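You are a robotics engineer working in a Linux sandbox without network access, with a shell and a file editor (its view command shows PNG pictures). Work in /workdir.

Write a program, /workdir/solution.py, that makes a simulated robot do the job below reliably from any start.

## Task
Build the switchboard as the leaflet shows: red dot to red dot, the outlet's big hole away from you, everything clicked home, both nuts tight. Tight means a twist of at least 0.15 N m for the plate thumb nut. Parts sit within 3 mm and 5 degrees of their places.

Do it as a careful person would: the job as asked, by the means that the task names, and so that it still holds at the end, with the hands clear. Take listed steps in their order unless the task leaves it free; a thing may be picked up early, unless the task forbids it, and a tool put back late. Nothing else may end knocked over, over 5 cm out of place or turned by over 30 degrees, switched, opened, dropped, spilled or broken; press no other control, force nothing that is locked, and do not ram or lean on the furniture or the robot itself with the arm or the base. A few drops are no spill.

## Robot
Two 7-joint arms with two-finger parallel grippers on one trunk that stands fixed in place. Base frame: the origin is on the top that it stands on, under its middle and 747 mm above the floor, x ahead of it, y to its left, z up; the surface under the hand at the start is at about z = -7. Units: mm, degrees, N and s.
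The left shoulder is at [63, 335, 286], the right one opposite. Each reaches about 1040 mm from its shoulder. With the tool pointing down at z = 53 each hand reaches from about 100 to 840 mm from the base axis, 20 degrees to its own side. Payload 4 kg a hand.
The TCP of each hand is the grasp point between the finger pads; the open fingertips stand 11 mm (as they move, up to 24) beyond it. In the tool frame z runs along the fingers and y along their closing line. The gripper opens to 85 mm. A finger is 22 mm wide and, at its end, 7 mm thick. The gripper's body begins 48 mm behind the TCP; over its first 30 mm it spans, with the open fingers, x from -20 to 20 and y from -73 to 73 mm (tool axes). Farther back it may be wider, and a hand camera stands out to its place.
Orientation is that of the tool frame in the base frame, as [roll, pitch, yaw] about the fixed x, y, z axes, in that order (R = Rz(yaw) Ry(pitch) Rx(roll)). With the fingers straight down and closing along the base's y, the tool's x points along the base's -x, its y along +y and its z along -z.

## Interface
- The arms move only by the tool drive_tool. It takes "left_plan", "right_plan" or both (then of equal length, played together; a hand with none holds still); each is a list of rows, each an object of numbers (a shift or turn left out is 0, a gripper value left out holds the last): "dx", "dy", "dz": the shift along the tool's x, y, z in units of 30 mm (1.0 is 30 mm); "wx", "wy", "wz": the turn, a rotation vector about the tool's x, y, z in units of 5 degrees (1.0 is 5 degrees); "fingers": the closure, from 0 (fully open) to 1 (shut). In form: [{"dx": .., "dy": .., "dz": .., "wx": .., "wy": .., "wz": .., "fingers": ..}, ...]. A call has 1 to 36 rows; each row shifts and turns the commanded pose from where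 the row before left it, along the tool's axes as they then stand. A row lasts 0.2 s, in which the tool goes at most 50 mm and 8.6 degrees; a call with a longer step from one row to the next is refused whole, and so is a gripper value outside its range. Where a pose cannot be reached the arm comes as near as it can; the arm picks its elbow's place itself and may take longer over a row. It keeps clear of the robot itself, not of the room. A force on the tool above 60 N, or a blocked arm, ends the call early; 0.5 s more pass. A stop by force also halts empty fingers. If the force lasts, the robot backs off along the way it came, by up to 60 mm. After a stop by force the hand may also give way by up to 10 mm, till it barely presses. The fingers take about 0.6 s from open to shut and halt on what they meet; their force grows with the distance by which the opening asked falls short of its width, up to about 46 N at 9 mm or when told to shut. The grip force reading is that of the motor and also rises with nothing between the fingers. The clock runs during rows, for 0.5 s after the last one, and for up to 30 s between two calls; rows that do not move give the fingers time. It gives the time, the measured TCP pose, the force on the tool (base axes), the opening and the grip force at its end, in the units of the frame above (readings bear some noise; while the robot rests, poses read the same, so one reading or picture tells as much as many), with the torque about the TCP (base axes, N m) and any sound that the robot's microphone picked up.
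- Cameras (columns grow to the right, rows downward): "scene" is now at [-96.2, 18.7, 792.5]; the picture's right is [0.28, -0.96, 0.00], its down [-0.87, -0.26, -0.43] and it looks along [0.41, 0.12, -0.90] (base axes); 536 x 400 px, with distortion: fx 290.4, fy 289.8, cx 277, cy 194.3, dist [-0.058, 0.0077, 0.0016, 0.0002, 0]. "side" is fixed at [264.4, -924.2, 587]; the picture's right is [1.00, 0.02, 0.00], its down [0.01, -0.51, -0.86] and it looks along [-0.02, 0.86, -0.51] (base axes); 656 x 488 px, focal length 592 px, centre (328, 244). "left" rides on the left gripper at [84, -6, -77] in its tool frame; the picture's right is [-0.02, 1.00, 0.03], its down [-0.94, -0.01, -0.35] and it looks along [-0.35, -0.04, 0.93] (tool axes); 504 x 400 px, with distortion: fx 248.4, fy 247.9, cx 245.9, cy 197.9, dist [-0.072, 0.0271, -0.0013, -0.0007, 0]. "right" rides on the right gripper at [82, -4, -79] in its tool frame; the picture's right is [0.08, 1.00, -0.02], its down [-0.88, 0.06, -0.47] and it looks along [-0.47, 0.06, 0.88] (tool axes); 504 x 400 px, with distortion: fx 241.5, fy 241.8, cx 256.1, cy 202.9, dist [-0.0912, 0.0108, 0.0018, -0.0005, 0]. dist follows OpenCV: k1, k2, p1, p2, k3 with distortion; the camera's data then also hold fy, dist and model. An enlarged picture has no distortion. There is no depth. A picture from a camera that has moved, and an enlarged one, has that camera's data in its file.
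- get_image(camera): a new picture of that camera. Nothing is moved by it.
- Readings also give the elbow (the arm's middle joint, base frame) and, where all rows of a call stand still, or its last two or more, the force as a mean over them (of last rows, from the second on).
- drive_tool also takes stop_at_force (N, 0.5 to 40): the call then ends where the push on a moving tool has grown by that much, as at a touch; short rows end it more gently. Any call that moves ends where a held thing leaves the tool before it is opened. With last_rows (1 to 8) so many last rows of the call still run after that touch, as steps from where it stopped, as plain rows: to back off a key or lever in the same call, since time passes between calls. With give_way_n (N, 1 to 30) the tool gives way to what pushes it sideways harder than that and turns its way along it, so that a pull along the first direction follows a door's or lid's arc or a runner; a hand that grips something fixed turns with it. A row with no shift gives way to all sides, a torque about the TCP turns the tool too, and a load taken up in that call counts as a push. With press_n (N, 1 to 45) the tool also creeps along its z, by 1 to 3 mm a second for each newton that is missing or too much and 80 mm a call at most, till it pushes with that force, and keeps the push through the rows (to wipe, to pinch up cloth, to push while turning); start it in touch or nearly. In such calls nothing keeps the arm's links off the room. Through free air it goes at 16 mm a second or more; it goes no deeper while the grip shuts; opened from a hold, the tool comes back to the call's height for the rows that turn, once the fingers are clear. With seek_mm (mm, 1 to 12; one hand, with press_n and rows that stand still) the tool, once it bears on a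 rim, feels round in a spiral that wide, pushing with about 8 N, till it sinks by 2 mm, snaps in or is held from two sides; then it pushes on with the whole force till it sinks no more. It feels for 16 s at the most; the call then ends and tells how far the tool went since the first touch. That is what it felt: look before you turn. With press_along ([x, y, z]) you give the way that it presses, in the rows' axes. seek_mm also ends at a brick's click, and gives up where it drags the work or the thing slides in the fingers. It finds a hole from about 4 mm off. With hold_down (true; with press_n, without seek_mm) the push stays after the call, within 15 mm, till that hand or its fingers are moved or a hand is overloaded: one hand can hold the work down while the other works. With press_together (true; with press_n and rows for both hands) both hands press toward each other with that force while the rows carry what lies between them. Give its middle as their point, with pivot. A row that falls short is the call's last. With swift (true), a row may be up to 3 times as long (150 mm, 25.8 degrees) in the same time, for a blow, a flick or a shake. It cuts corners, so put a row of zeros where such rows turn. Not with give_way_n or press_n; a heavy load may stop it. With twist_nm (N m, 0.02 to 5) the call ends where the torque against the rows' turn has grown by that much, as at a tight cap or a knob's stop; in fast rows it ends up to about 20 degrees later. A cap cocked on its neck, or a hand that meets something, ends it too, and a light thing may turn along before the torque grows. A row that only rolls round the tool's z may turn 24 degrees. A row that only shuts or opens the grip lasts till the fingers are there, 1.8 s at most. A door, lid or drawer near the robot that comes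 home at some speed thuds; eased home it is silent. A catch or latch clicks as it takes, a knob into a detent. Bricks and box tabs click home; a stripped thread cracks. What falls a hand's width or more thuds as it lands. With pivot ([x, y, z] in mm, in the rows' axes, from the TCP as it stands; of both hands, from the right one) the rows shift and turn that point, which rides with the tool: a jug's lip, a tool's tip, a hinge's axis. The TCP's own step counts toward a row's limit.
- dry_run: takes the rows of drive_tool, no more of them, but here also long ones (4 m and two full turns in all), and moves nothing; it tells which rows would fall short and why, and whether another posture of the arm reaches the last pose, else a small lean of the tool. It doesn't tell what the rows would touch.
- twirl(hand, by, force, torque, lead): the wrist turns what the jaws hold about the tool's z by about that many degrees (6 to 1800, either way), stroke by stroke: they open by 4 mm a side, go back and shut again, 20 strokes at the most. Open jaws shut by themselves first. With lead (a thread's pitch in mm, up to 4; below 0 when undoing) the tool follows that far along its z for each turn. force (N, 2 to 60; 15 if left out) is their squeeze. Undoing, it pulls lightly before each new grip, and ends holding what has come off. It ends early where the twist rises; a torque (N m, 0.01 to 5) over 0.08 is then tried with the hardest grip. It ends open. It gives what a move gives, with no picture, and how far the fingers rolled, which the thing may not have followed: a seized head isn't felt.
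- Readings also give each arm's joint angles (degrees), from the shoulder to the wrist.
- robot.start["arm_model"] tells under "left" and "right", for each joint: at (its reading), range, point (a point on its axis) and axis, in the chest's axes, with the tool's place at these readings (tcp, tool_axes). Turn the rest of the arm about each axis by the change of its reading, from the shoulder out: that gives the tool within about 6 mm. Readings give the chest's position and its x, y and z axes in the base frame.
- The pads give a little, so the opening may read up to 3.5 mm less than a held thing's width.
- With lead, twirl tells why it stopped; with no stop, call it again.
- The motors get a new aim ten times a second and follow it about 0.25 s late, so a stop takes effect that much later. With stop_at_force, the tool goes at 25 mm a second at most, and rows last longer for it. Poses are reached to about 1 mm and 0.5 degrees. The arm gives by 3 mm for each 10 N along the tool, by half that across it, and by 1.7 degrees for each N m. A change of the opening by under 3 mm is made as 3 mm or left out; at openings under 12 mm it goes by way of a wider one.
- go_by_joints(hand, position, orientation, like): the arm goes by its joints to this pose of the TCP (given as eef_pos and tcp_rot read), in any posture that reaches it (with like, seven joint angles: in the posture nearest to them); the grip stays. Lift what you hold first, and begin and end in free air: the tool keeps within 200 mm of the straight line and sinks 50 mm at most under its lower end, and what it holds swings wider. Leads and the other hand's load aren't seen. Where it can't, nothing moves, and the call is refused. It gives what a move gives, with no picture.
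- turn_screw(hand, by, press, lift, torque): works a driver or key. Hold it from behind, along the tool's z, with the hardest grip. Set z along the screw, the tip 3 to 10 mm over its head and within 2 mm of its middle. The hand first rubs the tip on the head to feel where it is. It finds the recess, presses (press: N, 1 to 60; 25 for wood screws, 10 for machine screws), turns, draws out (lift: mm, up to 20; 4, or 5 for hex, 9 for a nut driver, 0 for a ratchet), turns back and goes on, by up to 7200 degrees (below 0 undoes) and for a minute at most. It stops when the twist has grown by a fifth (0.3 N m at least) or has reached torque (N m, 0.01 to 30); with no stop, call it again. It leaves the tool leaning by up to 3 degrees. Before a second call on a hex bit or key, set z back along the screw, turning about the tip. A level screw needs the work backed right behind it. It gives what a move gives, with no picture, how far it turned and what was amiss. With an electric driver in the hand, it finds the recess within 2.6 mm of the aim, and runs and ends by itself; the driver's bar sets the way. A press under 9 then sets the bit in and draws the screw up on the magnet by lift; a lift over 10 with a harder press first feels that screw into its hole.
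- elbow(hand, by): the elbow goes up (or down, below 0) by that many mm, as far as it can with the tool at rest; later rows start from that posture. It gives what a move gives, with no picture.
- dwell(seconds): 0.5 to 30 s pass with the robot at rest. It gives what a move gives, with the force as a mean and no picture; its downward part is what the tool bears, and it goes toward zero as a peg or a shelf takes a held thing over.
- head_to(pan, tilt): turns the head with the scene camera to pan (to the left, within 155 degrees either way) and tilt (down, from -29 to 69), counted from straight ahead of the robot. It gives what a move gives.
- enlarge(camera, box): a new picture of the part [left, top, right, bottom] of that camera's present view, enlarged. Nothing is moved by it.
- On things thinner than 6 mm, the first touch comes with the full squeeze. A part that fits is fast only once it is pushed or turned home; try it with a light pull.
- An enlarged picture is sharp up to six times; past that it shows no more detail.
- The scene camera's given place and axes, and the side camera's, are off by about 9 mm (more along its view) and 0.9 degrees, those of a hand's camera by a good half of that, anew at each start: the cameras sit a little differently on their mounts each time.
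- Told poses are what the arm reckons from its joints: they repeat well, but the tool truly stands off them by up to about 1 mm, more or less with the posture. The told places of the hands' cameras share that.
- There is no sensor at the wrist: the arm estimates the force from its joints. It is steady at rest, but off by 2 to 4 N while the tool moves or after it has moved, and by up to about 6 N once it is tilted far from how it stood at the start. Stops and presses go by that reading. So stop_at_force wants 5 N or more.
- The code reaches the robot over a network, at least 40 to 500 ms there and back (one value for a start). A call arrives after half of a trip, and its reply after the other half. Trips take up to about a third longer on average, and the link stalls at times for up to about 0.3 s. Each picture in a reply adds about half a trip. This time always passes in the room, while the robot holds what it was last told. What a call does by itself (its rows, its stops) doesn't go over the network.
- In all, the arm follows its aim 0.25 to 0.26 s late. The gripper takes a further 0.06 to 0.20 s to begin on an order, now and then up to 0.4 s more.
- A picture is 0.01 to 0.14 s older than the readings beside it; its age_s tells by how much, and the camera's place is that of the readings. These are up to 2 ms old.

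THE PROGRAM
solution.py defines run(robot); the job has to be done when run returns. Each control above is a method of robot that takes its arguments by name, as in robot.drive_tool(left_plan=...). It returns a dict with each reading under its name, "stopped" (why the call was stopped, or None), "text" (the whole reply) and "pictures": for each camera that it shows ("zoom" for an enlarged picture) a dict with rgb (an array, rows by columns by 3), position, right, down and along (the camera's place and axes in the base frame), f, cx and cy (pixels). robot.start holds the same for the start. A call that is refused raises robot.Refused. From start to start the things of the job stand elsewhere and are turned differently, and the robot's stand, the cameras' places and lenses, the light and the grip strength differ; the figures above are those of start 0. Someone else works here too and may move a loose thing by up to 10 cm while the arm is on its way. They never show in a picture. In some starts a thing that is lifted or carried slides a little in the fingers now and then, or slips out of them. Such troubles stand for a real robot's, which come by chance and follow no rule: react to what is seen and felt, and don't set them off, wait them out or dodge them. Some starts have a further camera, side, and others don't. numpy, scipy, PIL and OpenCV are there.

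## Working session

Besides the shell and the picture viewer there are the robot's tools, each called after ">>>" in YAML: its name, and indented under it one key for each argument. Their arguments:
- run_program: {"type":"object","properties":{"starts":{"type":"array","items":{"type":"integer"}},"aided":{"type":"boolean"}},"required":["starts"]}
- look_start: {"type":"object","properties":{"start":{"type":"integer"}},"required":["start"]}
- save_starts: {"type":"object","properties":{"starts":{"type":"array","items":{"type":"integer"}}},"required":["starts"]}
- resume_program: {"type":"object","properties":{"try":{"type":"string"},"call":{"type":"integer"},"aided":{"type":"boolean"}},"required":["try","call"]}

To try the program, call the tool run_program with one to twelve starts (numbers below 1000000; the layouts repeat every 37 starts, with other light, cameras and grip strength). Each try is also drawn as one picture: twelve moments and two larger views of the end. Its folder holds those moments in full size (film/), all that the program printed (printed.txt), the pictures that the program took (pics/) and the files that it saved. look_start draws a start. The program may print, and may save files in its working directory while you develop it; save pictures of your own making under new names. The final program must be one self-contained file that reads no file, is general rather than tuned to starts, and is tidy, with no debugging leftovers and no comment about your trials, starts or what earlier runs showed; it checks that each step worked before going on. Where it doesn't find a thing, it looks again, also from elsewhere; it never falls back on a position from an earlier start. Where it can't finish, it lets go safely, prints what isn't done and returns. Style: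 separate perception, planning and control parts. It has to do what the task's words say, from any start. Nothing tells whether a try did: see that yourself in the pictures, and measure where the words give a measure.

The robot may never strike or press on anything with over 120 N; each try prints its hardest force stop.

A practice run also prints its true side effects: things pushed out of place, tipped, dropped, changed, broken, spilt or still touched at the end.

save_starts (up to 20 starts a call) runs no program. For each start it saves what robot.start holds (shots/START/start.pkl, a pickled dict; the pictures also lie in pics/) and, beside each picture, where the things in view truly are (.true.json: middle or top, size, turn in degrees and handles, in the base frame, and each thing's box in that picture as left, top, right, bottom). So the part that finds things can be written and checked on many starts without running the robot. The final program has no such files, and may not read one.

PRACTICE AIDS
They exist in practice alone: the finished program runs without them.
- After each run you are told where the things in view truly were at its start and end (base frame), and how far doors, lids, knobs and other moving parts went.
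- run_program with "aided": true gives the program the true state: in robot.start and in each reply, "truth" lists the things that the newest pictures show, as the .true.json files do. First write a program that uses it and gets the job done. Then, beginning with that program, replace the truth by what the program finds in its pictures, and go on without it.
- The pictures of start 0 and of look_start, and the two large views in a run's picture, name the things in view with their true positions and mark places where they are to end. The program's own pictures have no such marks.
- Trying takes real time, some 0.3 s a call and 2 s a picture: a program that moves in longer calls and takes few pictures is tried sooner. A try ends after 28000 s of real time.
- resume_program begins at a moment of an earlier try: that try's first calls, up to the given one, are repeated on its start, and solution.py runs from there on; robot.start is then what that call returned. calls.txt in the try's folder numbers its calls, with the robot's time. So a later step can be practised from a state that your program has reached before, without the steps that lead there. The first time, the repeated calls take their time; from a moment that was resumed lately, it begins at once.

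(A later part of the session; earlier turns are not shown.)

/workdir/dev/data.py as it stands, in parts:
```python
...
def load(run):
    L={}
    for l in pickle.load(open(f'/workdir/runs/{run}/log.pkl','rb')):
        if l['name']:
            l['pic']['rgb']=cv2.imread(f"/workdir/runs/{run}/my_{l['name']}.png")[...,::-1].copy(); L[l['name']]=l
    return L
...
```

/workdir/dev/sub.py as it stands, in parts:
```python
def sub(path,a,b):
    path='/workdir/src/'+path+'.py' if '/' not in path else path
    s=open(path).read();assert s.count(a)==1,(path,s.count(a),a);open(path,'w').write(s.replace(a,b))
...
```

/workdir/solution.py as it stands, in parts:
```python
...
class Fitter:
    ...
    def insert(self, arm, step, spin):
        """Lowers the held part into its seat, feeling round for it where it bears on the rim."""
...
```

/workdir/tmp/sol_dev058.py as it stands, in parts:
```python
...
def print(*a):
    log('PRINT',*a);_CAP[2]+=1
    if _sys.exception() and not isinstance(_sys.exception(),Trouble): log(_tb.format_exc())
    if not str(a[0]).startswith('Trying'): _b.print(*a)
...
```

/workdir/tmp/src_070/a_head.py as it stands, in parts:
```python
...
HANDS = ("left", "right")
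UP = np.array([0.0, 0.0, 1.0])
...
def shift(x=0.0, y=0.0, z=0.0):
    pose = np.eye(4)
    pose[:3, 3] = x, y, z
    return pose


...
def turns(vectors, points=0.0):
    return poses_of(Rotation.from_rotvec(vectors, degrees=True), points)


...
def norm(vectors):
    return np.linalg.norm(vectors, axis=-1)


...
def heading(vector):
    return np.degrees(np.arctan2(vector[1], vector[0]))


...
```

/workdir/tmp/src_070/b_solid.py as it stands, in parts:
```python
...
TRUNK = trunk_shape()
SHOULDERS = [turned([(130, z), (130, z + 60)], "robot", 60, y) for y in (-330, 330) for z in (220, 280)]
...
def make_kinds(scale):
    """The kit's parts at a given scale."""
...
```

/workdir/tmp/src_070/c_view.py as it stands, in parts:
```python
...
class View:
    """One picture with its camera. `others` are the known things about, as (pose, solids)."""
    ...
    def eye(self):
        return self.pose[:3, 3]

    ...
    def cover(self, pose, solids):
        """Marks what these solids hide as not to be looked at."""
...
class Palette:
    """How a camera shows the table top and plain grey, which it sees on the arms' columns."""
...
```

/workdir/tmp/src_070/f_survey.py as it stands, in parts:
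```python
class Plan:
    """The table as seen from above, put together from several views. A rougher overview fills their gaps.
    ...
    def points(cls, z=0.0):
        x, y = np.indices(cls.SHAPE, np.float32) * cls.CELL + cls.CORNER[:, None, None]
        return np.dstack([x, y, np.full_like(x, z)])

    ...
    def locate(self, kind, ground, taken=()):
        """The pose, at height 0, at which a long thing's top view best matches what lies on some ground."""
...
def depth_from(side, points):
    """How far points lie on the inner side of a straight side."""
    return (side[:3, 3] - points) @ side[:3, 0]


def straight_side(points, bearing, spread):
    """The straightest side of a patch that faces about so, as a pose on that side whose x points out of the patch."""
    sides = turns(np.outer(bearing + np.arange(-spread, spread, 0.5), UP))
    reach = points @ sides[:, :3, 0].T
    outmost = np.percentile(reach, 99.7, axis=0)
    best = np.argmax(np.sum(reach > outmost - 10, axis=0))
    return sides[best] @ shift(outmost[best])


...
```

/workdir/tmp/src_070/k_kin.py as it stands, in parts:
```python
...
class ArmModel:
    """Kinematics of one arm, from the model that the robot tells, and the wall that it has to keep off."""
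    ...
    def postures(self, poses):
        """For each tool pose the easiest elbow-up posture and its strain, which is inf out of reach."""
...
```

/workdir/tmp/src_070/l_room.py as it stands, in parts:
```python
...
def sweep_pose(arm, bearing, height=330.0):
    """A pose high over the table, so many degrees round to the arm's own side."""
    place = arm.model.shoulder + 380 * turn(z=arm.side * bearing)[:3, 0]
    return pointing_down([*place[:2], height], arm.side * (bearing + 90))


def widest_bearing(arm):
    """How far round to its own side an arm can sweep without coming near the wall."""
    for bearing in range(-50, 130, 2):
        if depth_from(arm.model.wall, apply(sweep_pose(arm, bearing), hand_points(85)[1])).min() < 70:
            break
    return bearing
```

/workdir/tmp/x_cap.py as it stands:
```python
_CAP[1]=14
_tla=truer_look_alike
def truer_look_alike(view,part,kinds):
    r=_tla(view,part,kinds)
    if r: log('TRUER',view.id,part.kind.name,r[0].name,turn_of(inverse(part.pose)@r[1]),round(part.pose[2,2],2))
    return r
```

View /workdir/tmp/m.png

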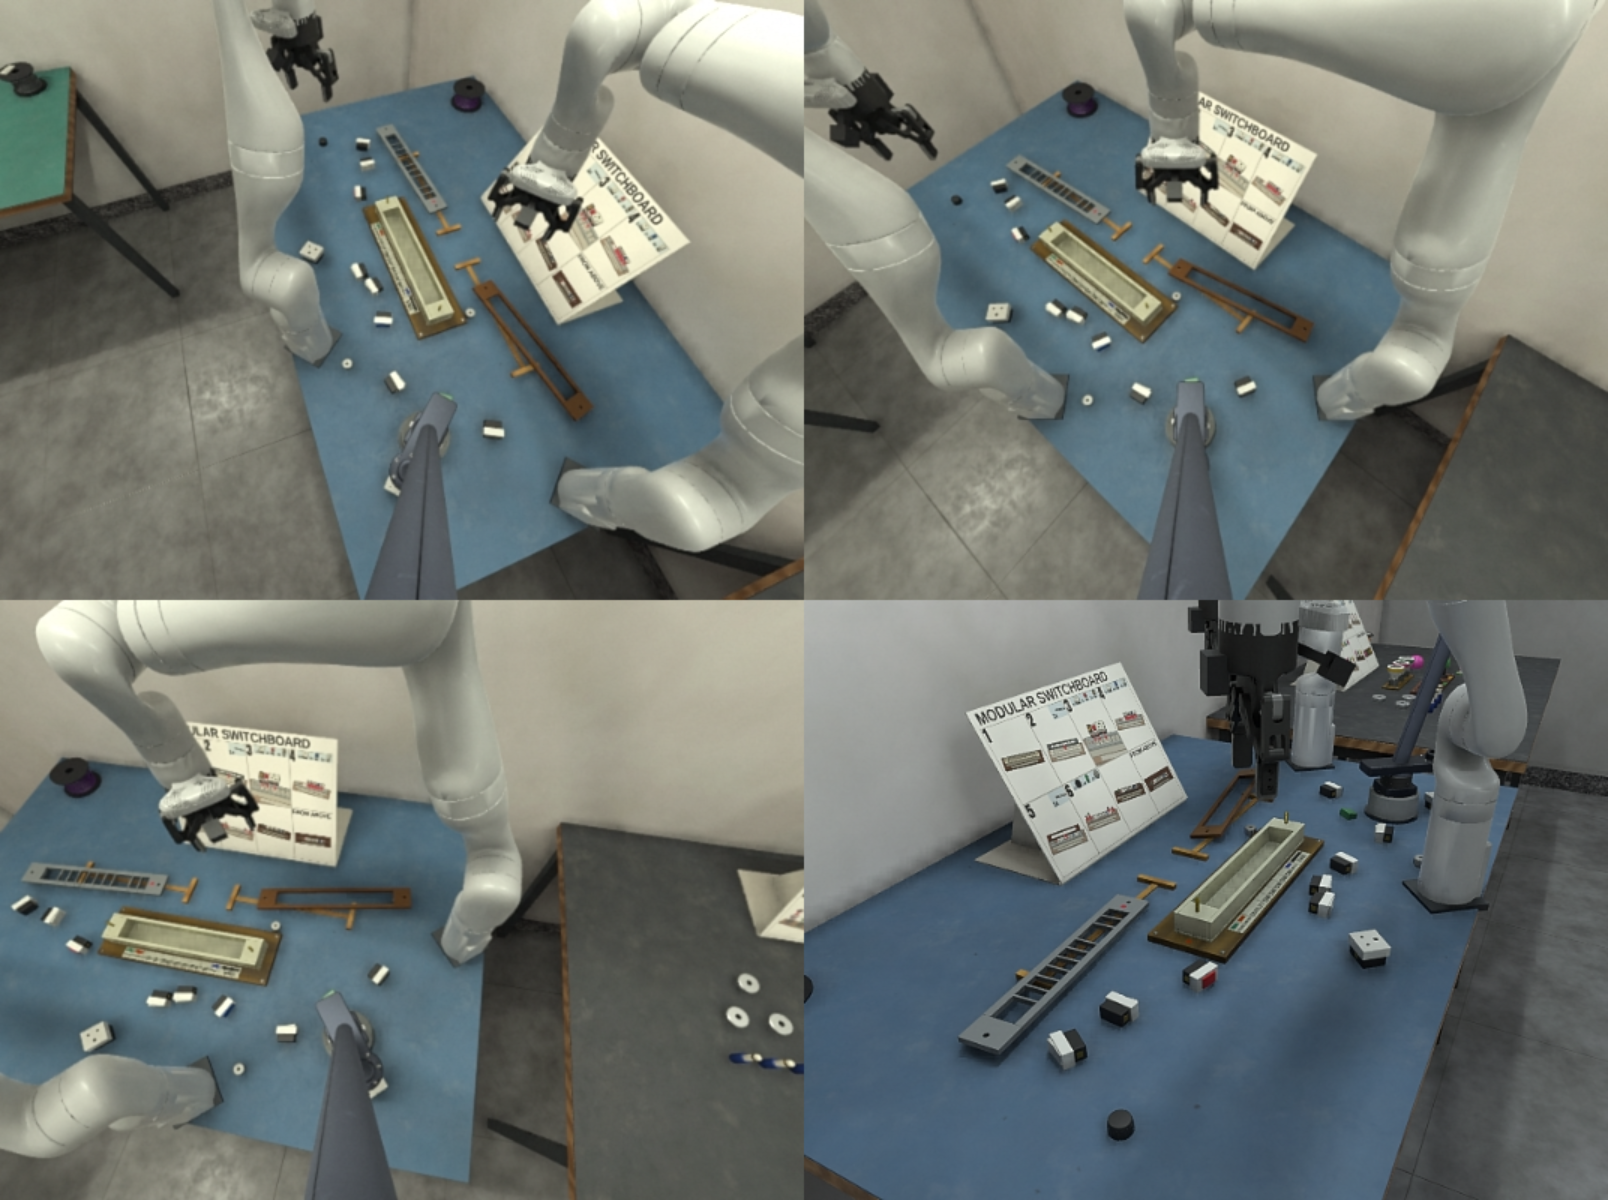

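```bash
cd /workdir && export OMP_NUM_THREADS=1 && ./mk.sh tmp/x_cap.py && cat runs/070_start35/pics/002_scene.json | head -c 900; echo; sed -n 80,140p dev/data.py; ls dev tmp/*.py | head -80; cat src/k_kin.py
```

```text
{"position": [-101.4, 33.8, 793.5], "right": [0.4989, -0.8666, 0.0], "down": [-0.7783, -0.4481, -0.4398], "along": [0.3811, 0.2194, -0.8981], "f": 236.1, "cx": 259.8, "cy": 207.8, "fy": 236.2, "dist": [-0.0591, 0.0237, -0.001, 0.0019, 0], "model": "radial", "age_s": 0.037}
    h=sc.heights()-sc.level;im=cv2.applyColorMap((np.sqrt(h.clip(0,300)/300)*255).astype(np.uint8),cv2.COLORMAP_JET);im[~sc.top]//=2
    for m in marks: cv2.circle(im,tuple(Plan.cells(m).astype(int)[::-1].tolist()),4,(255,255,255),1)
    cv2.imwrite(out,im[::-1,::-1][100:620,150:1000])
tmp/b.py
tmp/e.py
tmp/final.py
tmp/final_050.py
tmp/final_070.py
tmp/final_try.py
tmp/lib.py
tmp/probe2.py
tmp/probe_head.py
tmp/resume.py
tmp/sol_dev058.py
tmp/x_cap.py
tmp/x_drag.py
tmp/x_drop.py
tmp/x_drop2.py
tmp/x_drop3.py
tmp/x_gap.py
tmp/x_l.py
tmp/x_long.py
tmp/x_nut.py
tmp/x_row.py
tmp/x_seed.py

dev:
base0.py
cov.py
d.sh
data.py
e1.py
e2.py
exp.py
l.sh
last.sh
long.sh
mkresume.py
mon.sh
mont.py
p.sh
r.sh
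rec.py
sub.py
sum.sh
t1.py
t10.py
t11.py
t12.py
t13.py
t14.py
t15.py
t16.py
t17.py
t18.py
t19.py
t2.py
t20.py
t21.py
t22.py
t23.py
t3.py
t30.py
t31.py
t32.py
t33.py
t34.py
t35.py
t36.py
t37.py
t38.py
t39.py
t4.py
t40.py
t41.py
t42.py
t43.py
t44.py
t45.py
t46.py
t47.py
t48.py
t49.py


# =============================================================================
# Planning
# =============================================================================

class ArmModel:
    """Kinematics of one arm, from the model that the robot tells, and the wall that it has to keep off."""

    SWIVELS = np.radians([0.0, 15, -15, 30, -30])[:, None]

    def __init__(self, model, chest, wall):
        self.wall = wall
        self.low, self.high = np.array(model["range"], float).T
        self.points, self.axes = np.zeros((7, 3)), np.zeros((7, 3))
        frame = chest.copy()
        for i, (point, axis) in enumerate(zip(np.array(model["point"]), np.array(model["axis"]))):
            self.points[i], self.axes[i] = apply(frame, point), unit(frame[:3, :3] @ axis)
            frame = frame @ shift(*point) @ turn(*(-axis * model["at"][i])) @ shift(*-point)
        tool = shift(*model["tcp"])
        tool[:3, :3] = Rotation.from_matrix(np.array(model["tool_axes"]).T).as_matrix()
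        self.tool = frame @ tool
        self.shoulder = np.array([*self.points[0, :2], self.points[1, 2]])
        self.upper, self.fore = np.diff(self.points[[1, 3, 5], 2])
        self.hand = self.tool[2, 3] - self.points[5, 2]
        self.signs = np.sign(self.axes.sum(axis=1))

    def forward(self, postures):
        """Tool poses for rows of joint angles."""
        frames = np.eye(4)
        for point, axis, angles in zip(self.points, self.axes, postures.T):
            frames = frames @ turns(np.outer(angles, axis), point) @ shift(*-point)
        return frames @ self.tool

    def postures(self, poses):
        """For each tool pose the easiest elbow-up posture and its strain, which is inf out of reach."""
        reach = (poses[:, :3, 3] - self.hand * poses[:, :3, 2] - self.shoulder)[:, None]
        span, along = norm(reach)[..., None], unit(reach)
        foot = (self.upper ** 2 - self.fore ** 2 + span ** 2) / (2 * span)
        above = unit(UP - along * along[..., 2:])
        out = above * np.cos(self.SWIVELS) + np.cross(along, above) * np.sin(self.SWIVELS)
        elbow = foot * along + np.sqrt(np.maximum(self.upper ** 2 - foot ** 2, 1.0)) * out
        upper, fore = unit(elbow), unit(reach - elbow)
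        hinge = unit(np.cross(upper, fore))
        shoulder = self._zyz(np.stack([np.cross(hinge, upper), hinge, upper], -1))
        shoulder = np.where(np.abs(shoulder[..., 2:]) > 90, shoulder * [1, -1, 1] + [180, 0, 180], shoulder)
        wrist = np.stack([np.cross(hinge, fore), hinge, fore], -2) @ poses[:, None, :3, :3] @ self.tool[:3, :3].T
        bend = angle_between(upper, fore)[..., None]
        postures = wrap(np.concatenate([shoulder, bend, self._zyz(wrist)], -1) * self.signs)
        strain = self.strain(postures) + self._crowding(elbow, reach)
        return postures[np.arange(len(poses)), strain.argmin(axis=1)], strain.min(axis=1)

    def strain(self, postures):
        """How awkward postures are: near a stop, nearly stretched, or with twisted links."""
        room = np.minimum(postures - self.low, self.high - postures)
        room[..., 3] = np.minimum(room[..., 3] * 3, (postures[..., 3] - 14) / 1.5)
        room[..., 5] = np.minimum(room[..., 5], postures[..., 5] - 10)
        margin = room.min(axis=-1)
        twist = 0.3 * np.abs(postures[..., 2]) + 0.1 * np.abs(postures[..., 4])
        return np.where(margin < 1.5, np.inf, 3 * np.maximum(0, 20 - margin) + twist)

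    def _crowding(self, elbow, reach):
        """The strain of links near the post, the other arm or the wall, as they are or with the elbow right up."""
        links = [0.8 * elbow, *(elbow + share * (reach - elbow) for share in (0, 0.33, 0.67, 1))]
        x, y, z = np.moveaxis(self.shoulder + links, -1, 0)
        to_post, to_arm = np.hypot(x - 10 + z / 4, y), np.hypot(x - self.shoulder[0], y + self.shoulder[1]) - 20
        distance = np.min([to_post, to_arm, depth_from(self.wall, self.shoulder + links)], axis=(0, 1))
        distance = np.minimum(distance, distance[:, :1])
        return np.where(distance < 115, np.inf, np.maximum(170 - distance, 0))

    def elbow_height(self, posture):
        return self.shoulder[2] + self.upper * np.cos(np.radians(posture[1]))

    @staticmethod
    def stretched(posture):
        """A like posture with the hand pointing down, well away from the column."""
        return np.array([posture[0] - posture[2] / 2, 22, 0, 108, 0, 50, posture[6]])

    @staticmethod
    def effort(before, after):
        """About how many seconds it takes from one posture to another."""
        return np.max(np.abs(after - before) / [25, 25, 80, 25, 40, 40, 40], axis=-1)

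    @staticmethod
    def _zyz(frames):
        return np.degrees(np.stack([np.arctan2(frames[..., 1, 2], frames[..., 0, 2]),
                                    np.arccos(np.clip(frames[..., 2, 2], -1, 1)),
                                    np.arctan2(frames[..., 2, 1], -frames[..., 2, 0])], -1))
```

```bash
cd /workdir && cat src/n_plan.py; grep -n "TRUNK\b\|SHOULDERS" src/b_solid.py src/a_head.py
```

```text
# The leans about the fingers' closing line at which a part may be taken, with their costs.
LEANS = {0: 0, 11: 2, -11: 2, 21: 4, -21: 4, 30: 7, -28: 5, -33: 7, 45: 9, 57: 9, 62: 7, 66: 9}
PAD = 11.0
STEEP = 0.75  # the most that the closing line may slope, as a sine


class Grasp:
    """A way to hold a part: `pose` is the tool's, `within` the part's pose in the tool frame.

    `leeway` is how much higher the part could still be held.
    """

    def __init__(self, kind, pose, within, width, leeway, cost):
        self.kind, self.pose, self.within, self.width, self.leeway, self.cost = kind, pose, within, width, leeway, cost
        self.opening = min(width + 20, 85)

    def above(self, height):
        """The tool's pose that far up the way by which it comes in."""
        closing = self.pose[:3, 1]
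        return shift(*height * unit(UP - closing * closing[2])) @ self.pose

    def agrees_with(self, width):
        return -4.5 < width - self.width < 3

    def raise_by(self, height):
        raised = shift(z=height) @ self.pose
        self.pose, self.within = raised, inverse(raised) @ self.pose @ self.within

    def distance_to(self, other):
        """How near the opened hand comes to one that has another grasp on the same part."""
        own, others = (apply(inverse(grasp.within), np.vstack(hand_points(min(round(grasp.width) + 30, 85))))
                       for grasp in (self, other))
        return KDTree(own).query(others)[0].min()

    @property
    def along(self):
        """How far from the part's middle the hand is, along the part."""
        return inverse(self.within)[0, 3]

    @property
    def suits_seat(self):
        """Whether the part can be fitted as it is held."""
        tool = inverse(self.within)
        tips = apply(tool, [(x, 0, tip_reach(self.width)) for x in (-PAD, PAD)])
        most_lean = 8 if self.kind.name == "nut" else 33
        along, across, _ = tips.mean(axis=0)
        centred = abs(across) < 8 if self.kind.long else -3.2 < along < 3.2 + 2.5 * self.kind.in_row
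        return (centred and abs(tool[1, 1]) > 0.97 and angle_between(tool[:3, 2], -UP) < most_lean
                and min(self.kind.lowest - 1.3, 0.8) < tips[:, 2].min() < self.kind.grip_middle[2] + 2.5)


def same_poses(part):
    """The poses that all describe a part as it lies."""
    up = part.pose[2, :3]
    angles = part.kind.turns or (range(0, 360, 20) if abs(up[2]) > 0.9 else [heading(up)])
    return [part.pose @ turn(z=angle) for angle in angles]


def holds(kind, off_centre):
    """What the fingers can close on: along which axis of the part, the block's middle and size, and the cost."""
    if kind.long and off_centre:
        return [(axis, *rail, 0) for rail in kind.rails for axis in (1, 2)]
    across, along = ((axis, kind.grip_middle, kind.grip_size, cost) for axis, cost in ((1, 0), (0, 1)))
    whole = (2, kind.middle, kind.size, 15)
    return [across] if kind.long else [across, along, whole] if kind.turns else [across, whole]


def grasps(part, off_centre):
    """All ways to take a part, each as deep as its support, its seat and a quarter turn allow."""
    kind = part.kind
    offsets = (0, 25, -25, 50, -50, 80, -80) if kind.long else (0, 4, -4, 8, -8, 12, -12, 17, -17)[:1 + 8 * off_centre]
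    leans = {**LEANS, 4: 6, -4: 6, 7: 12, -7: 12} if kind.name == "nut" else LEANS
    for pose, (axis, middle, size, hold_cost), side, lean, offset in itertools.product(
            same_poses(part), holds(kind, off_centre), (1, -1), leans, offsets):
        closing = side * np.eye(3)[axis]
        slant = abs(closing @ pose[2, :3])
        if slant > STEEP or (abs(lean) > 25 and (kind.long or off_centre)):
            continue
        up = unit(pose[2, :3] - closing * (closing @ pose[2, :3]))
        aside = np.cross(up, closing)
        if abs(offset) > (size @ np.abs(aside) / 2 + 1.5 if kind.turns else 8) or (kind.middle - middle) @ up > 15:
            continue
        tool = np.eye(4)
        tool[:3, :3] = np.column_stack([aside, closing, -up]) @ turn(y=lean)[:3, :3]
        tip = middle + 6 * tool[:3, 2] + offset * aside
        normals = [up, -np.sign(lean) * aside] if abs(lean) > 25 else [up]
        limits = [(normal, np.min(kind.corners @ normal) + 2) for normal in normals]
        if up[2] > 0.8 and abs(lean) <= 30:
            limits = [(UP, kind.lowest)]
            tip[0] += 2.5 * kind.in_row  # keeps the pads off the module that was fitted before
        for normal, level in limits:
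            tip += normal * max(level - normal @ tip + PAD * abs(normal @ tool[:3, 0]), 0)
        tool[:3, 3] = tip - tip_reach(size[axis]) * tool[:3, 2]
        depth = (middle - tip) @ up + size[np.abs(up).argmax()] / 2
        leeway = 3 if kind.long else max(5, off_centre * (depth - 7))
        cost = leans[lean] + hold_cost + abs(offset) / (12 if kind.long else 1.5) + 15 * slant
        yield Grasp(kind, pose @ tool, inverse(tool), size[axis], leeway, cost)


def clear_grasps(room, part, off_centre=False):
    """The grasps for which the hand has room, if need be less open or a little higher."""
    clear = []
    for width, group in itertools.groupby(sorted(grasps(part, off_centre), key=lambda g: g.width), lambda g: g.width):
        group = list(group)
        poses = np.array([grasp.pose for grasp in group])
        openings = np.minimum(width + np.array([20, 13, 7]), 85)
        shut = np.minimum(room.finger_room(poses, width) - 1.0, room.hand_room(poses, width))
        lacks = -np.array([np.minimum(room.finger_room(poses, opening) - 1.0, room.hand_room(poses, opening))
                           for opening in openings]).clip(max=np.minimum(shut, 0))
        costs = np.where(lacks < [grasp.leeway for grasp in group], 2 * lacks + [[0], [1.5], [5]], np.inf)
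        for grasp, lack, cost in zip(group, lacks.T, costs.T):
            if cost.min() < np.inf:
                grasp.opening, grasp.cost = openings[cost.argmin()], grasp.cost + cost.min()
                grasp.raise_by(lack[cost.argmin()])
                clear.append(grasp)
    return clear


def reach_costs(arm, poses, above=50.0):
    """Postures for tool poses, and what it costs to be there and somewhat higher."""
    postures, strain = arm.model.postures(poses)
    return postures, 0.12 * np.maximum(strain, arm.model.postures(shift(z=above) @ poses)[1])


def turns_to_go(poses):
    """Quarter turns that a part needs to stand upright."""
    return np.rint(angle_between(poses[..., :3, 2], UP) / 90)


# A final move fits the part. With a relay, which is the other hand's move, the place is where the hands meet.
Move = collections.namedtuple("Move", "cost arm grasp place final relay", defaults=[None])
MEETING_POINT = (420, 0, 370)


class Planner:
    """Finds the next move of a part toward its seat: straight there, or by way of a free spot on the table."""

    def __init__(self, crew, part, seat):
        self.crew, self.part, self.seat, self.kind = crew, part, seat, part.kind
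        self.room = Room(crew.scene, part)

    def moves(self, whim):
        """Moves that bring the part on: the best, then ones with other grasps. With more whim they vary more."""
        for off_centre in (False, True):
            yield from self._moves_with(clear_grasps(self.room, self.part, off_centre), whim)

    def _moves_with(self, choice, whim):
        for grasp, extra in zip(choice, np.random.default_rng(whim).uniform(0, 3, len(choice))):
            grasp.cost += extra * max(whim - 1, 0)
        for attempt in range(12):
            fitting = (self._fitting_moves(choice) or self._relay_moves(choice)) if attempt < 5 else []
            move = next(iter(fitting or filter(self._leads_on, self._table_moves(choice))), None)
            if not move:
                break
            yield move
            for grasp in choice:
                turned_by = angle_between(grasp.pose[:3, :3].T, move.grasp.pose[:3, :3].T)
                grasp.cost += 3 * (turned_by[2] < 8) + 10 * (turned_by.max() < 3)

    def drags(self, whim):
        """Ways to draw the part, or a long one's end, into the open with shut fingertips: arm, first and last pose."""
        end = self.kind.solids[whim & 2]
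        corners = apply(self.part.pose, end.corners) if self.kind.long else self.part.corners
        middle, heights = (corners.min(axis=0) + corners.max(axis=0)) / 2, corners[:, 2]
        space = Plan.depth_in(self.room.heights < heights.min() + 4)
        ways = turns(np.outer(np.arange(0, 360, 15), UP))[:, :3, 0] * 32
        way = max(ways, key=lambda way: np.sqrt(Plan.at(space, middle + np.outer((0.25, 0.5, 1), way))).sum())
        angles = np.array(list(itertools.product(range(0, 360, 30), (0, 15, -15, 30, -30, 45, -45))))
        touch = middle + unit(way) * self.kind.size.min() * (0.1, 0.4)[whim % 2]
        starts = np.array([pointing_down([*touch[:2], heights.max()], azimuth, lean)
                           @ shift(PAD * np.sign(lean), 0, -tip_reach(0)) for azimuth, lean in angles])
        costs = 0.1 * np.abs(angles[:, 1]) + np.random.default_rng(whim).uniform(0, whim, len(starts))
        for poses in (starts, shift(*way / 2) @ starts, shift(*way) @ starts):
            costs[(self.room.finger_room(poses, 0) < 1) | (self.room.hand_room(poses, 0) < 0)] = np.inf
        for arm in self.crew.by_ease(middle):
            total = costs + reach_costs(arm, starts)[1] + reach_costs(arm, shift(*way) @ starts)[1]
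            for i in np.argsort(total)[:min(np.isfinite(total).sum(), 5)]:
                yield arm, starts[i], shift(*way) @ starts[i]

    def places_aside(self, arm):
        """Poses at which the arm can lay down the part that it holds, if need be on an edge."""
        arm.load.pose = arm.pose
        for lying in [*sorted(ways_to_lie(arm.load), key=turns_to_go), lying_like(self.part.pose, self.kind)]:
            yield from (place for _, place in self.spots(arm, arm.load, arm.joints, lying))

    def _picks(self, choice):
        """For each arm the grasps that it reaches, with postures and costs."""
        for arm in self.crew.arms if choice else ():
            postures, costs = reach_costs(arm, np.array([grasp.pose for grasp in choice]))
            costs += [grasp.cost for grasp in choice] + 0.3 * arm.model.effort(arm.joints, postures)
            order = np.argsort(costs)[:np.isfinite(costs).sum()]
            if len(order):
                yield arm, [choice[i] for i in order], postures[order], costs[order] + (arm is not self.crew.working)

    def _fitting_moves(self, choice):
        moves = []
        for arm, held, postures, costs in self._picks([grasp for grasp in choice if grasp.suits_seat]):
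            for angle in (0,) if self.kind.turns else (45,) if self.kind.name == "nut" else (-30, 0, 30):
                place = self.seat @ turn(z=angle)
                goals = place @ inverse(np.array([grasp.within for grasp in held]))
                ends, more = reach_costs(arm, goals)
                more += 0.5 * arm.model.effort(postures, ends)
                if self.kind.name == "nut":
                    more += 0.1 * np.maximum(-40 - ends[:, 6], 0)  # leaves the wrist room to screw
                fits = np.isfinite(more) & (self.room.hand_room(goals, held[0].width + 10) > 0)
                moves += [Move(costs[i] + more[i], arm, held[i], place, True) for i in np.flatnonzero(fits)]
        return sorted(moves, key=lambda move: move.cost)

    def _relay_moves(self, choice):
        """Moves for a long part on its edge or face down: one hand holds it out, the other takes it and fits it."""
        if not self.kind.long or self.part.pose[2, 2] > STEEP:
            return []
        seated = [grasp for grasp in clear_grasps(self.room, Part(self.kind, self.seat)) if grasp.suits_seat]
        moves = []
        for gives, takes, roll in itertools.product(self._picks(choice), self._picks(seated), (0, 180)):
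            meeting = shift(*MEETING_POINT) @ turn(x=90 * gives[0].side) @ turn(z=roll)
            for give, take in itertools.product(self._moves_to(meeting, *gives), self._moves_to(meeting, *takes)):
                if give.arm is not take.arm and abs(give.grasp.along - take.grasp.along) > 48:
                    moves.append(give._replace(cost=give.cost + take.cost,
                                               relay=take._replace(place=self.seat, final=True)))
        moves.sort(key=lambda move: move.cost)
        return list(itertools.dropwhile(lambda move: move.grasp.distance_to(move.relay.grasp) < 22, moves))

    @staticmethod
    def _moves_to(place, arm, held, postures, costs):
        ends, more = reach_costs(arm, place @ inverse(np.array([grasp.within for grasp in held])))
        costs = costs + more + 0.5 * arm.model.effort(postures, ends)
        return [Move(cost, arm, grasp, place, False) for cost, grasp in zip(costs, held) if cost < np.inf]

    def _table_moves(self, choice):
        moves = []
        for arm, held, postures, costs in self._picks(choice):
            options = [(cost + 25 * turns_to_go(lying), grasp, posture, lying)
                       for grasp, posture, cost in zip(held, postures, costs) for lying in ways_to_lie(grasp)]
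            options.sort(key=lambda option: option[0])
            for _, group in itertools.groupby(options, lambda option: turns_to_go(option[3])):
                for cost, grasp, posture, lying in itertools.islice(group, 4):
                    moves += [Move(cost + more, arm, grasp, place, False)
                              for more, place in self.spots(arm, grasp, posture, lying)]
        return sorted(moves, key=lambda move: move.cost)[:80]

    def _leads_on(self, move):
        """Whether the part can be fitted, or turned further, from where a move leaves it."""
        choice = clear_grasps(self.room, Part(self.kind, move.place))
        if turns_to_go(move.place) == 0:
            return bool(self._fitting_moves(choice))
        return any(turns_to_go(lying) < turns_to_go(move.place) and cost < 14
                   for _, held, _, costs in self._picks(choice)
                   for grasp, cost in zip(held, costs) for lying in ways_to_lie(grasp))

    def _free_points(self):
        """Free points of the table, with a cost for being cramped or unhandy for an arm that reaches the seat."""
        scene = self.crew.scene
        space = Plan.depth_in((self.room.heights < scene.level + 1) & scene.free)[::12, ::12]
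        points, space = Plan.points(scene.level)[::12, ::12][space > 34], space[space > 34]
        unhandy = []
        for arm in self.crew.arms:
            distance, to_seat = (norm((place - arm.model.shoulder)[..., :2]) for place in (points, self.seat[:3, 3]))
            unhandy.append(0.06 * np.maximum(np.abs(distance - 450) - 130, 0) + 0.1 * max(abs(to_seat - 465) - 215, 0))
        cramped = 0.1 * np.maximum(75 - space, 0) + 0.04 * np.maximum(150 - points[:, 0], 0)
        return points, np.min(unhandy, axis=0) + cramped

    def spots(self, arm, grasp, posture, lying):
        """A few good poses, well apart and with their costs, at which a held part can be laid down so."""
        points, costs = self._free_points
        yaws = np.outer(np.arange(0, 360, 20), UP)
        places = turns(np.tile(yaws, (len(points), 1)), np.repeat(points, len(yaws), axis=0)) @ lying
        goals = places @ inverse(grasp.within)
        ends, more = reach_costs(arm, goals, 30.0)
        costs = np.repeat(costs, len(yaws)) + more + arm.model.effort(posture, ends)
        costs += norm(goals[:, :3, 3] - grasp.pose[:3, 3]) / 150
        spots = []
        order = np.argsort(costs)[:np.isfinite(costs).sum()]
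        for chunk in np.array_split(order, len(order) // 150 + 1) if len(order) else ():
            fits = ((self.room.hand_room(goals[chunk], grasp.opening) > 0)
                    & (self.room.finger_room(goals[chunk], grasp.opening, 6) > -0.5)
                    & (self.room.headroom(apply(places[chunk], self.kind.skin), 12).min(axis=-1) > -1.5))
            for i in chunk[fits]:
                if all(max(np.divide(gap(places[i], place), (120, 70))) > 1 for _, place in spots):
                    spots.append((costs[i], places[i]))
                if len(spots) == 4:
                    return spots
        return spots


def ways_to_lie(grasp):
    """Poses over the origin in which a held part can be laid on a level top without the hand touching it."""
    poses = []
    for face in (np.eye(4), turn(y=90), turn(y=-90), turn(x=90), turn(x=-90), turn(x=180)):
        tool = face @ inverse(grasp.within)
        if abs(tool[2, 1]) < 0.3 and -36 < np.degrees(np.arctan2(tool[2, 0], -tool[2, 2])) < 68:
            poses.append(lying_like(face, grasp.kind))
    return poses


def misfit(part, seat):
    """How far a part's farthest corner is beside its seated place, and how far above it."""
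    twist = heading((inverse(seat) @ part.pose)[:3, 0])
    nearest = min(part.kind.turns or [twist], key=lambda angle: abs(wrap(angle - twist)))
    off = part.corners - apply(seat @ turn(z=nearest), part.kind.corners)
    return norm(off[:, :2]).max(), off[:, 2].max()
src/b_solid.py:110:TRUNK = trunk_shape()
src/b_solid.py:111:SHOULDERS = [turned([(130, z), (130, z + 60)], "robot", 60, y) for y in (-330, 330) for z in (220, 280)]
```

```bash
cd /workdir && export OMP_NUM_THREADS=1 && cat > dev/w1.py <<'E'
from data import *
import json,glob
def pic(f):
    d=json.load(open(f[:-4]+'.json'));d['rgb']=cv2.imread(f)[...,::-1].copy();return d
def overview(run):
    V=[View(pic(f'/workdir/runs/{run}/pics/00{i}_scene.png')) for i in (2,4,6)]
    p=Palette(V)
    for v in V: v.palette=p;v.cover(np.eye(4),TRUNK+SHOULDERS)
    return Plan(V,-5.0)
if __name__=='__main__':
    st=pickle.load(open(glob.glob('/workdir/runs/069_start58/start.pkl')[0],'rb'))
    for run in sys.argv[1:]:
        P=overview(run);w=P.wall
        print(run,'wall',heading(w[:3,0]),norm(w[:3,3]))
        box=P.locate(make_kinds(1.04)['box'],P.top);print(' box',box[:3,3],heading(box[:3,0]),depth_from(w,box[:3,3]))
        for h,sd in zip(HANDS,(1,-1)):
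            a=types.SimpleNamespace(side=sd,model=ArmModel(st['arm_model'][h],shift(*st['chest position']),w))
            wb=widest_bearing(a);print(' ',h,'widest',wb,'column to wall',depth_from(w,a.model.shoulder))
            for b in (min(20,min(wb,90)-15),min(wb,90)):
                p=sweep_pose(a,b);q,s=a.model.postures(p[None]);print('   ',b,p[:3,3],depth_from(w,p[:3,3]),q,s)
        im=np.dstack([P.bare*255,P.top*100,(np.abs(depth_from(w,P.points()))<3)*255]).astype(np.uint8)
        cv2.imwrite('/workdir/tmp/m.png',im[::-1,::-1])
E
python dev/w1.py 070_start35; sed -n 95,112p src/b_solid.py; ls runs/070_start35/film
```

```text
070_start35 wall -1.499999999999993 1042.320867473511
 box [724. 410.   0.] -126.0 329.3015129974356
  left widest 128 column to wall 990.9798209165757
    20 [417.08 459.97 330.  ] 637.4211450834064 [[-20.     9.8    0.    91.39   0.01  78.81 -90.01]] [0.]
    90 [ 60. 710. 330.] 1000.9270612735675 [[-90.     9.8    0.    91.39   0.01  78.81 -90.01]] [0.]
  right widest 128 column to wall 973.7030350333796
    20 [ 417.08 -459.97  330.  ] 613.3400460550238 [[-20.     9.8    0.    91.4    0.01  78.79 -90.  ]] [0.]
    90 [  60. -710.  330.] 963.7557946763878 [[-90.     9.8    0.    91.4    0.01  78.79 -90.  ]] [0.]
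    for y in (-330, 330):
        solids.append(block((4, 116), (y - 56, y + 56), (-12, 2), "robot"))
        solids += [turned([(96, z), (96, z + 55)], "robot", 60, y) for z in range(0, 330, 55)]
    return solids


def frame_shape(outer, window, z, colour):
    """Four bars round a window; both are given as (length, width)."""
    solids = []
    for side in (-0.5, 0.5):
        solids.append(block(sorted((side * window[0], side * outer[0])), outer[1], z, colour, sharp=True))
        solids.append(block(window[0], sorted((side * window[1], side * outer[1])), z, colour, sharp=True))
    return solids


TRUNK = trunk_shape()
SHOULDERS = [turned([(130, z), (130, z + 60)], "robot", 60, y) for y in (-330, 330) for z in (220, 280)]
PITCH, STUD_X, LETTERING_Y, LEAD = 23.71, 169.4, -51.0, 1.0
00_0s.png
01_1s.png
02_1s.png
03_3s.png
04_3s.png
05_5s.png
06_5s.png
07_11s.png
08_11s.png
09_25s.png
10_25s.png
11_26s.png
```

View /workdir/tmp/m.png

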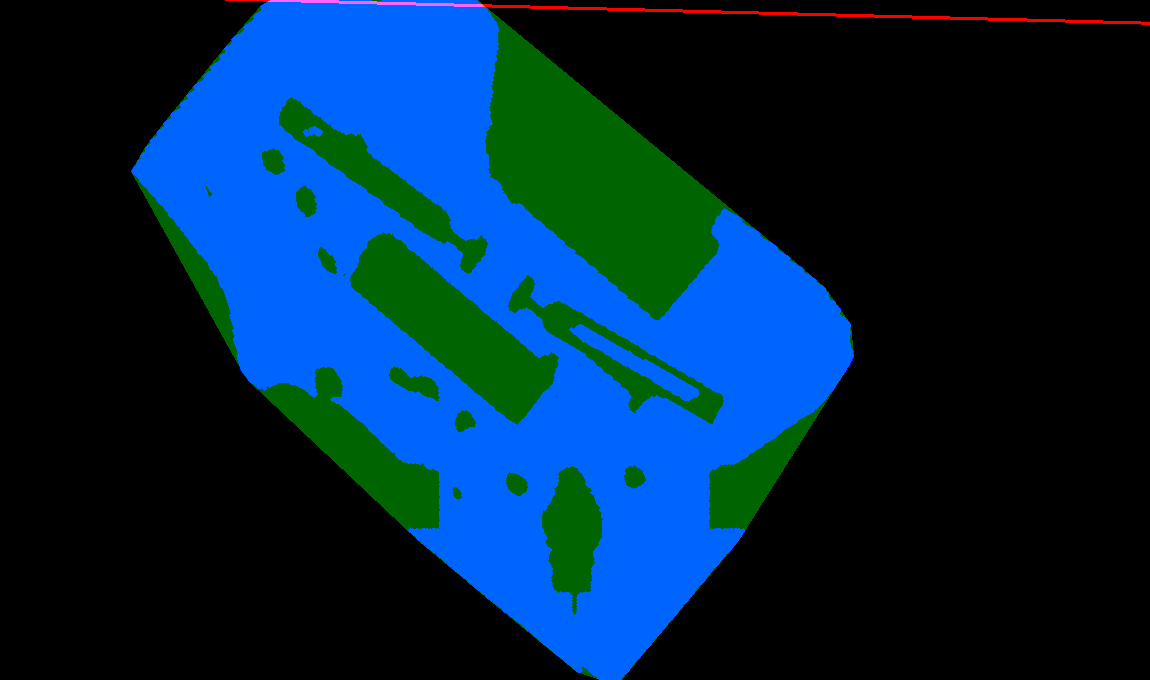

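```bash
cd /workdir && export OMP_NUM_THREADS=1 && cat > dev/w2.py <<'E'
from w1 import *
import os,lib
runs=sorted(r.split('/')[-3] for r in glob.glob('/workdir/runs/*/pics/006_scene.png'))
print(len(runs), sorted({int(r.split('start')[1].split('_')[0])%37 for r in runs}))
out={}
for run in runs:
    try: P=overview(run)
    except Exception as e: print(run,e);continue
    w=P.wall;P.wall=np.eye(4);box=P.locate(make_kinds(1.04)['box'],P.top)
    out[run]=dict(wall=w,box=box,bare=np.packbits(P.bare),top=np.packbits(P.top))
pickle.dump(out,open('/workdir/tmp/walls.pkl','wb'))
E
time python dev/w2.py
```

```text
29 [0, 2, 6, 11, 16, 20, 21, 22, 23, 24, 25, 26, 27, 28, 29, 30, 31, 32, 33, 34, 35, 36]
005_start0 [Errno 2] No such file or directory: '/workdir/runs/005_start0/pics/002_scene.json'
real	3m2.692s
user	2m50.170s
sys	0m9.618s
```

```bash
cd /workdir && export OMP_NUM_THREADS=1 && cat > dev/w3.py <<'E'
from data import *
D=pickle.load(open('/workdir/tmp/walls.pkl','rb'))
def side(points,bearing,spread):
    sides = turns(np.outer(bearing + np.arange(-spread, spread, 0.5), UP))
    reach, along = points @ sides[:, :3, 0].T, points @ sides[:, :3, 1].T
    outmost = np.percentile(reach, 99.7, axis=0)
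    on=reach > outmost - 10
    n=on.sum(axis=0); sd=np.std(along,axis=0,where=on)
    out=[]
    for sc in (n,n*sd):
        b=np.argmax(sc); far=np.abs(np.arange(len(sc))-b)>20
        out.append(f'{heading(sides[b][:3,0]):6.1f} {outmost[b]:5.0f} margin {sc[b]/sc[far].max():.2f}')
    return out
for run,d in D.items():
    bare,top=(np.unpackbits(d[k])[:680*1150].reshape(680,1150)>0 for k in('bare','top'))
    print(run.ljust(15),d['box'][:2,3],round(heading(d['box'][:3,1])),*side(Plan.points()[bare&top][::5],heading(d['box'][:3,1]),35),sep=' | ')
E
python dev/w3.py
```

```text
052_start21     | [280. 102.] | -1 |   -1.0   817 margin 2.17 |   -1.0   817 margin 17.65
052_start23     | [ 292. -142.] | 51 |   51.0   591 margin 1.76 |   51.0   591 margin 7.57
058_start57     | [264. 122.] | -3 |   -3.5   783 margin 2.19 |   -3.5   783 margin 15.17
058_start59     | [284. -22.] | -6 |   -6.0   820 margin 2.10 |   -5.5   820 margin 17.15
058_start60     | [ 320. -138.] | 51 |   50.0   640 margin 1.67 |   50.0   640 margin 13.82
058_start61     | [328. 230.] | -6 |   -5.5   822 margin 2.28 |   -5.5   822 margin 19.61
058_start62     | [320.  38.] | 1 |    1.0   856 margin 2.29 |    1.0   856 margin 18.51
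058_start97     | [ 304. -146.] | 51 |   51.5   606 margin 1.53 |   51.5   606 margin 7.42
069_start100    | [332. 190.] | -8 |   -7.0   831 margin 2.28 |   -6.5   832 margin 10.70
069_start58     | [272. 106.] | 0 |    0.5   794 margin 2.18 |    0.5   794 margin 15.80
069_start63     | [324. 202.] | -6 |   -5.0   831 margin 2.16 |   -5.0   831 margin 10.58
069_start64     | [308.  98.] | 5 |    5.5   855 margin 1.91 |    5.5   855 margin 14.53
069_start65     | [292.  38.] | 3 |    4.5   829 margin 2.29 |    4.5   829 margin 18.94
069_start66     | [292. 122.] | 8 |    7.0   837 margin 1.81 |    6.5   835 margin 12.37
069_start98     | [304. 226.] | -6 |   -6.0   795 margin 2.01 |   -6.0   795 margin 11.17
069_start99     | [312.  30.] | 1 |    2.0   857 margin 1.91 |    2.0   857 margin 6.30
070_start1001   | [280. 254.] | -6 |   -6.0   771 margin 2.08 |   -6.0   771 margin 21.03
070_start134    | [ 300. -138.] | 50 |   50.0   616 margin 1.72 |   50.0   616 margin 14.60
070_start2004   | [444. 234.] | 3 |   -0.5   812 margin 1.66 |   -0.5   812 margin 9.22
070_start30     | [296.  58.] | -3 |   -2.5   834 margin 2.06 |   -2.5   834 margin 8.88
070_start3008   | [260. -34.] | -6 |   -6.0   790 margin 2.54 |   -6.0   790 margin 21.22
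070_start31     | [288.  70.] | 3 |    4.0   820 margin 1.90 |    4.5   820 margin 10.17
070_start32     | [424. 138.] | 0 |    2.0   786 margin 1.88 |    2.5   788 margin 12.12
070_start33     | [288.  78.] | 5 |    5.0   818 margin 1.98 |    5.0   818 margin 11.97
070_start34     | [ 432. -110.] | 0 |   -3.0   837 margin 2.54 |   -3.0   837 margin 22.42
070_start35     | [724. 410.] | -36 |   -1.5  1042 margin 1.09 |  -38.0   690 margin 2.77
070_start36     | [ 452. -494.] | 1 |    4.0   805 margin 2.25 |    4.0   805 margin 17.24
070_start4012   | [ 296. -170.] | 1 |    1.5   823 margin 1.99 |    1.0   823 margin 8.61
```

```bash
cd /workdir && export OMP_NUM_THREADS=1 && python - <<'E'
import sys; sys.path.insert(0,'dev')
from sub import sub
sub('src/f_survey.py','''    """The straightest side of a patch that faces about so, as a pose on that side whose x points out of the patch."""
    sides = turns(np.outer(bearing + np.arange(-spread, spread, 0.5), UP))
    reach = points @ sides[:, :3, 0].T
    outmost = np.percentile(reach, 99.7, axis=0)
    best = np.argmax(np.sum(reach > outmost - 10, axis=0))
''','''    """The longest straight side of a patch that faces about so, as a pose on it whose x points out of the patch."""
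    sides = turns(np.outer(bearing + np.arange(-spread, spread, 0.5), UP))
    reach, along = points @ sides[:, :3, 0].T, points @ sides[:, :3, 1].T
    outmost = np.percentile(reach, 99.7, axis=0)
    on_side = reach > outmost - 10
    best = np.argmax(on_side.sum(axis=0) * along.std(axis=0, where=on_side))
''')
E
./mk.sh tmp/x_cap.py; cat dev/sub.py; git -C /workdir status 2>/dev/null | head -1; df -h /workdir | tail -1; grep -n "on_side" solution.py
```

```text
def sub(path,a,b):
    path='/workdir/src/'+path+'.py' if '/' not in path else path
    s=open(path).read();assert s.count(a)==1,(path,s.count(a),a);open(path,'w').write(s.replace(a,b))
def between(path,a,b,new):
    """replace from marker a up to (not including) marker b (None: the end)"""
    path='/workdir/src/'+path+'.py' if '/' not in path else path
    s=open(path).read();assert s.count(a)==1,(path,s.count(a),a);i=s.index(a);j=len(s) if b is None else s.index(b,i+len(a))
    open(path,'w').write(s[:i]+new+s[j:])
/dev/vda        252G   16G   66G  19% /
863:    on_side = reach > outmost - 10
864:    best = np.argmax(on_side.sum(axis=0) * along.std(axis=0, where=on_side))
```

>>> run_program:
  starts: [35,34]
  aided: true

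```text
start 35: the program ran to its end; ended at 3392 s after 1924 calls; force stops 0; side effects: none; picture: runs/071_start35/film.png
truly, at the start (base frame, mm): module grid middle [681.0, 407.0, 7.0], turned 55.0 degrees; face plate middle [313.0, -121.0, 4.0], turned -119.0 degrees; fuse module middle [87.0, -121.0, 6.0], turned 23.0 degrees; indicator module middle [508.0, 477.0, 6.0], turned -55.0 degrees; outlet module middle [263.0, 474.0, 10.0], turned 92.0 degrees; switch module middle [279.0, 336.0, 6.0], turned -37.0 degrees; switch module middle [260.0, 281.0, 6.0], turned -29.0 degrees; switch module middle [690.0, 582.0, 6.0], turned -162.0 degrees; switch module middle [71.0, 112.0, 6.0], turned 151.0 degrees; switch module middle [623.0, 525.0, 6.0], turned 46.0 degrees; bell push module middle [193.0, 213.0, 6.0], turned 26.0 degrees; fan regulator module middle [-105.0, 1.0, 15.0], turned -87.0 degrees; fuse carrier middle [95.0, -2.0, 2.0], turned -168.0 degrees; regulator cap middle [641.0, 706.0, 2.0], turned 87.0 degrees; plate thumb nut middle [315.0, 37.0, 2.0], turned 41.0 degrees; plate thumb nut middle [54.0, 228.0, 2.0], turned -67.0 degrees
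truly, at the end (base frame, mm): module grid middle [379.0, 239.0, 46.0], turned -130.0 degrees; face plate middle [313.0, -121.0, 4.0], turned -119.0 degrees; fuse module middle [466.0, 343.0, 52.0], turned -130.0 degrees; indicator module middle [450.0, 324.0, 51.0], turned -129.0 degrees; outlet module middle [426.0, 295.0, 50.0], turned -130.0 degrees; switch module middle [388.0, 248.0, 52.0], turned -130.0 degrees; switch module middle [403.0, 267.0, 52.0], turned -130.0 degrees; switch module middle [340.0, 191.0, 52.0], turned -130.0 degrees; switch module middle [372.0, 229.0, 52.0], turned -130.0 degrees; switch module middle [356.0, 210.0, 52.0], turned -129.0 degrees; bell push module middle [324.0, 172.0, 53.0], turned -129.0 degrees; fan regulator module middle [-105.0, 1.0, 15.0], turned -87.0 degrees; fuse carrier middle [95.0, -2.0, 2.0], turned -168.0 degrees; regulator cap middle [641.0, 706.0, 2.0], turned 87.0 degrees; plate thumb nut middle [315.0, 37.0, 2.0], turned 41.0 degrees; plate thumb nut middle [54.0, 228.0, 2.0], turned -67.0 degrees
DEV CAP

start 34: the program ran to its end; ended at 2160 s after 1011 calls; force stops 0; side effects: none; picture: runs/071_start34/film.png
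truly, at the start (base frame, mm): module grid middle [404.0, -104.0, 5.0], turned -86.0 degrees; face plate middle [383.0, -534.0, 5.0], turned -91.0 degrees; fuse module middle [126.0, -241.0, 3.0], turned -154.0 degrees; indicator module middle [379.0, -846.0, 3.0], turned -17.0 degrees; outlet module middle [6.0, -738.0, 7.0], turned 176.0 degrees; switch module middle [486.0, -130.0, 3.0], turned 49.0 degrees; switch module middle [282.0, 194.0, 3.0], turned 56.0 degrees; switch module middle [264.0, -663.0, 3.0], turned -164.0 degrees; switch module middle [33.0, -239.0, 3.0], turned 16.0 degrees; switch module middle [99.0, 41.0, 3.0], turned -7.0 degrees; bell push module middle [215.0, -81.0, 3.0], turned -91.0 degrees; fan regulator module middle [96.0, -551.0, 13.0], turned -164.0 degrees; fuse carrier middle [466.0, -585.0, -1.0], turned 99.0 degrees; regulator cap middle [76.0, -411.0, 0.0], turned 65.0 degrees; plate thumb nut middle [174.0, -383.0, 0.0], turned 34.0 degrees; plate thumb nut middle [244.0, 3.0, 0.0], turned -143.0 degrees
truly, at the end (base frame, mm): module grid middle [262.0, -323.0, 44.0], turned -92.0 degrees; face plate middle [262.0, -323.0, 53.0], turned 88.0 degrees; fuse module middle [267.0, -185.0, 50.0], turned -92.0 degrees; indicator module middle [266.0, -210.0, 49.0], turned 88.0 degrees; outlet module middle [264.0, -248.0, 48.0], turned -92.0 degrees; switch module middle [263.0, -285.0, 50.0], turned -92.0 degrees; switch module middle [260.0, -386.0, 50.0], turned -92.0 degrees; switch module middle [263.0, -310.0, 50.0], turned -92.0 degrees; switch module middle [261.0, -361.0, 50.0], turned -92.0 degrees; switch module middle [262.0, -336.0, 50.0], turned -92.0 degrees; bell push module middle [259.0, -411.0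, 50.0], turned -92.0 degrees; fan regulator module middle [257.0, -448.0, 53.0], turned -92.0 degrees; fuse carrier middle [267.0, -185.0, 76.0], turned 88.0 degrees; regulator cap middle [257.0, -448.0, 72.0], turned 41.0 degrees; plate thumb nut middle [255.0, -502.0, 66.0], turned 156.0 degrees; plate thumb nut middle [267.0, -143.0, 66.0], turned 87.0 degrees
The switchboard is built.
```

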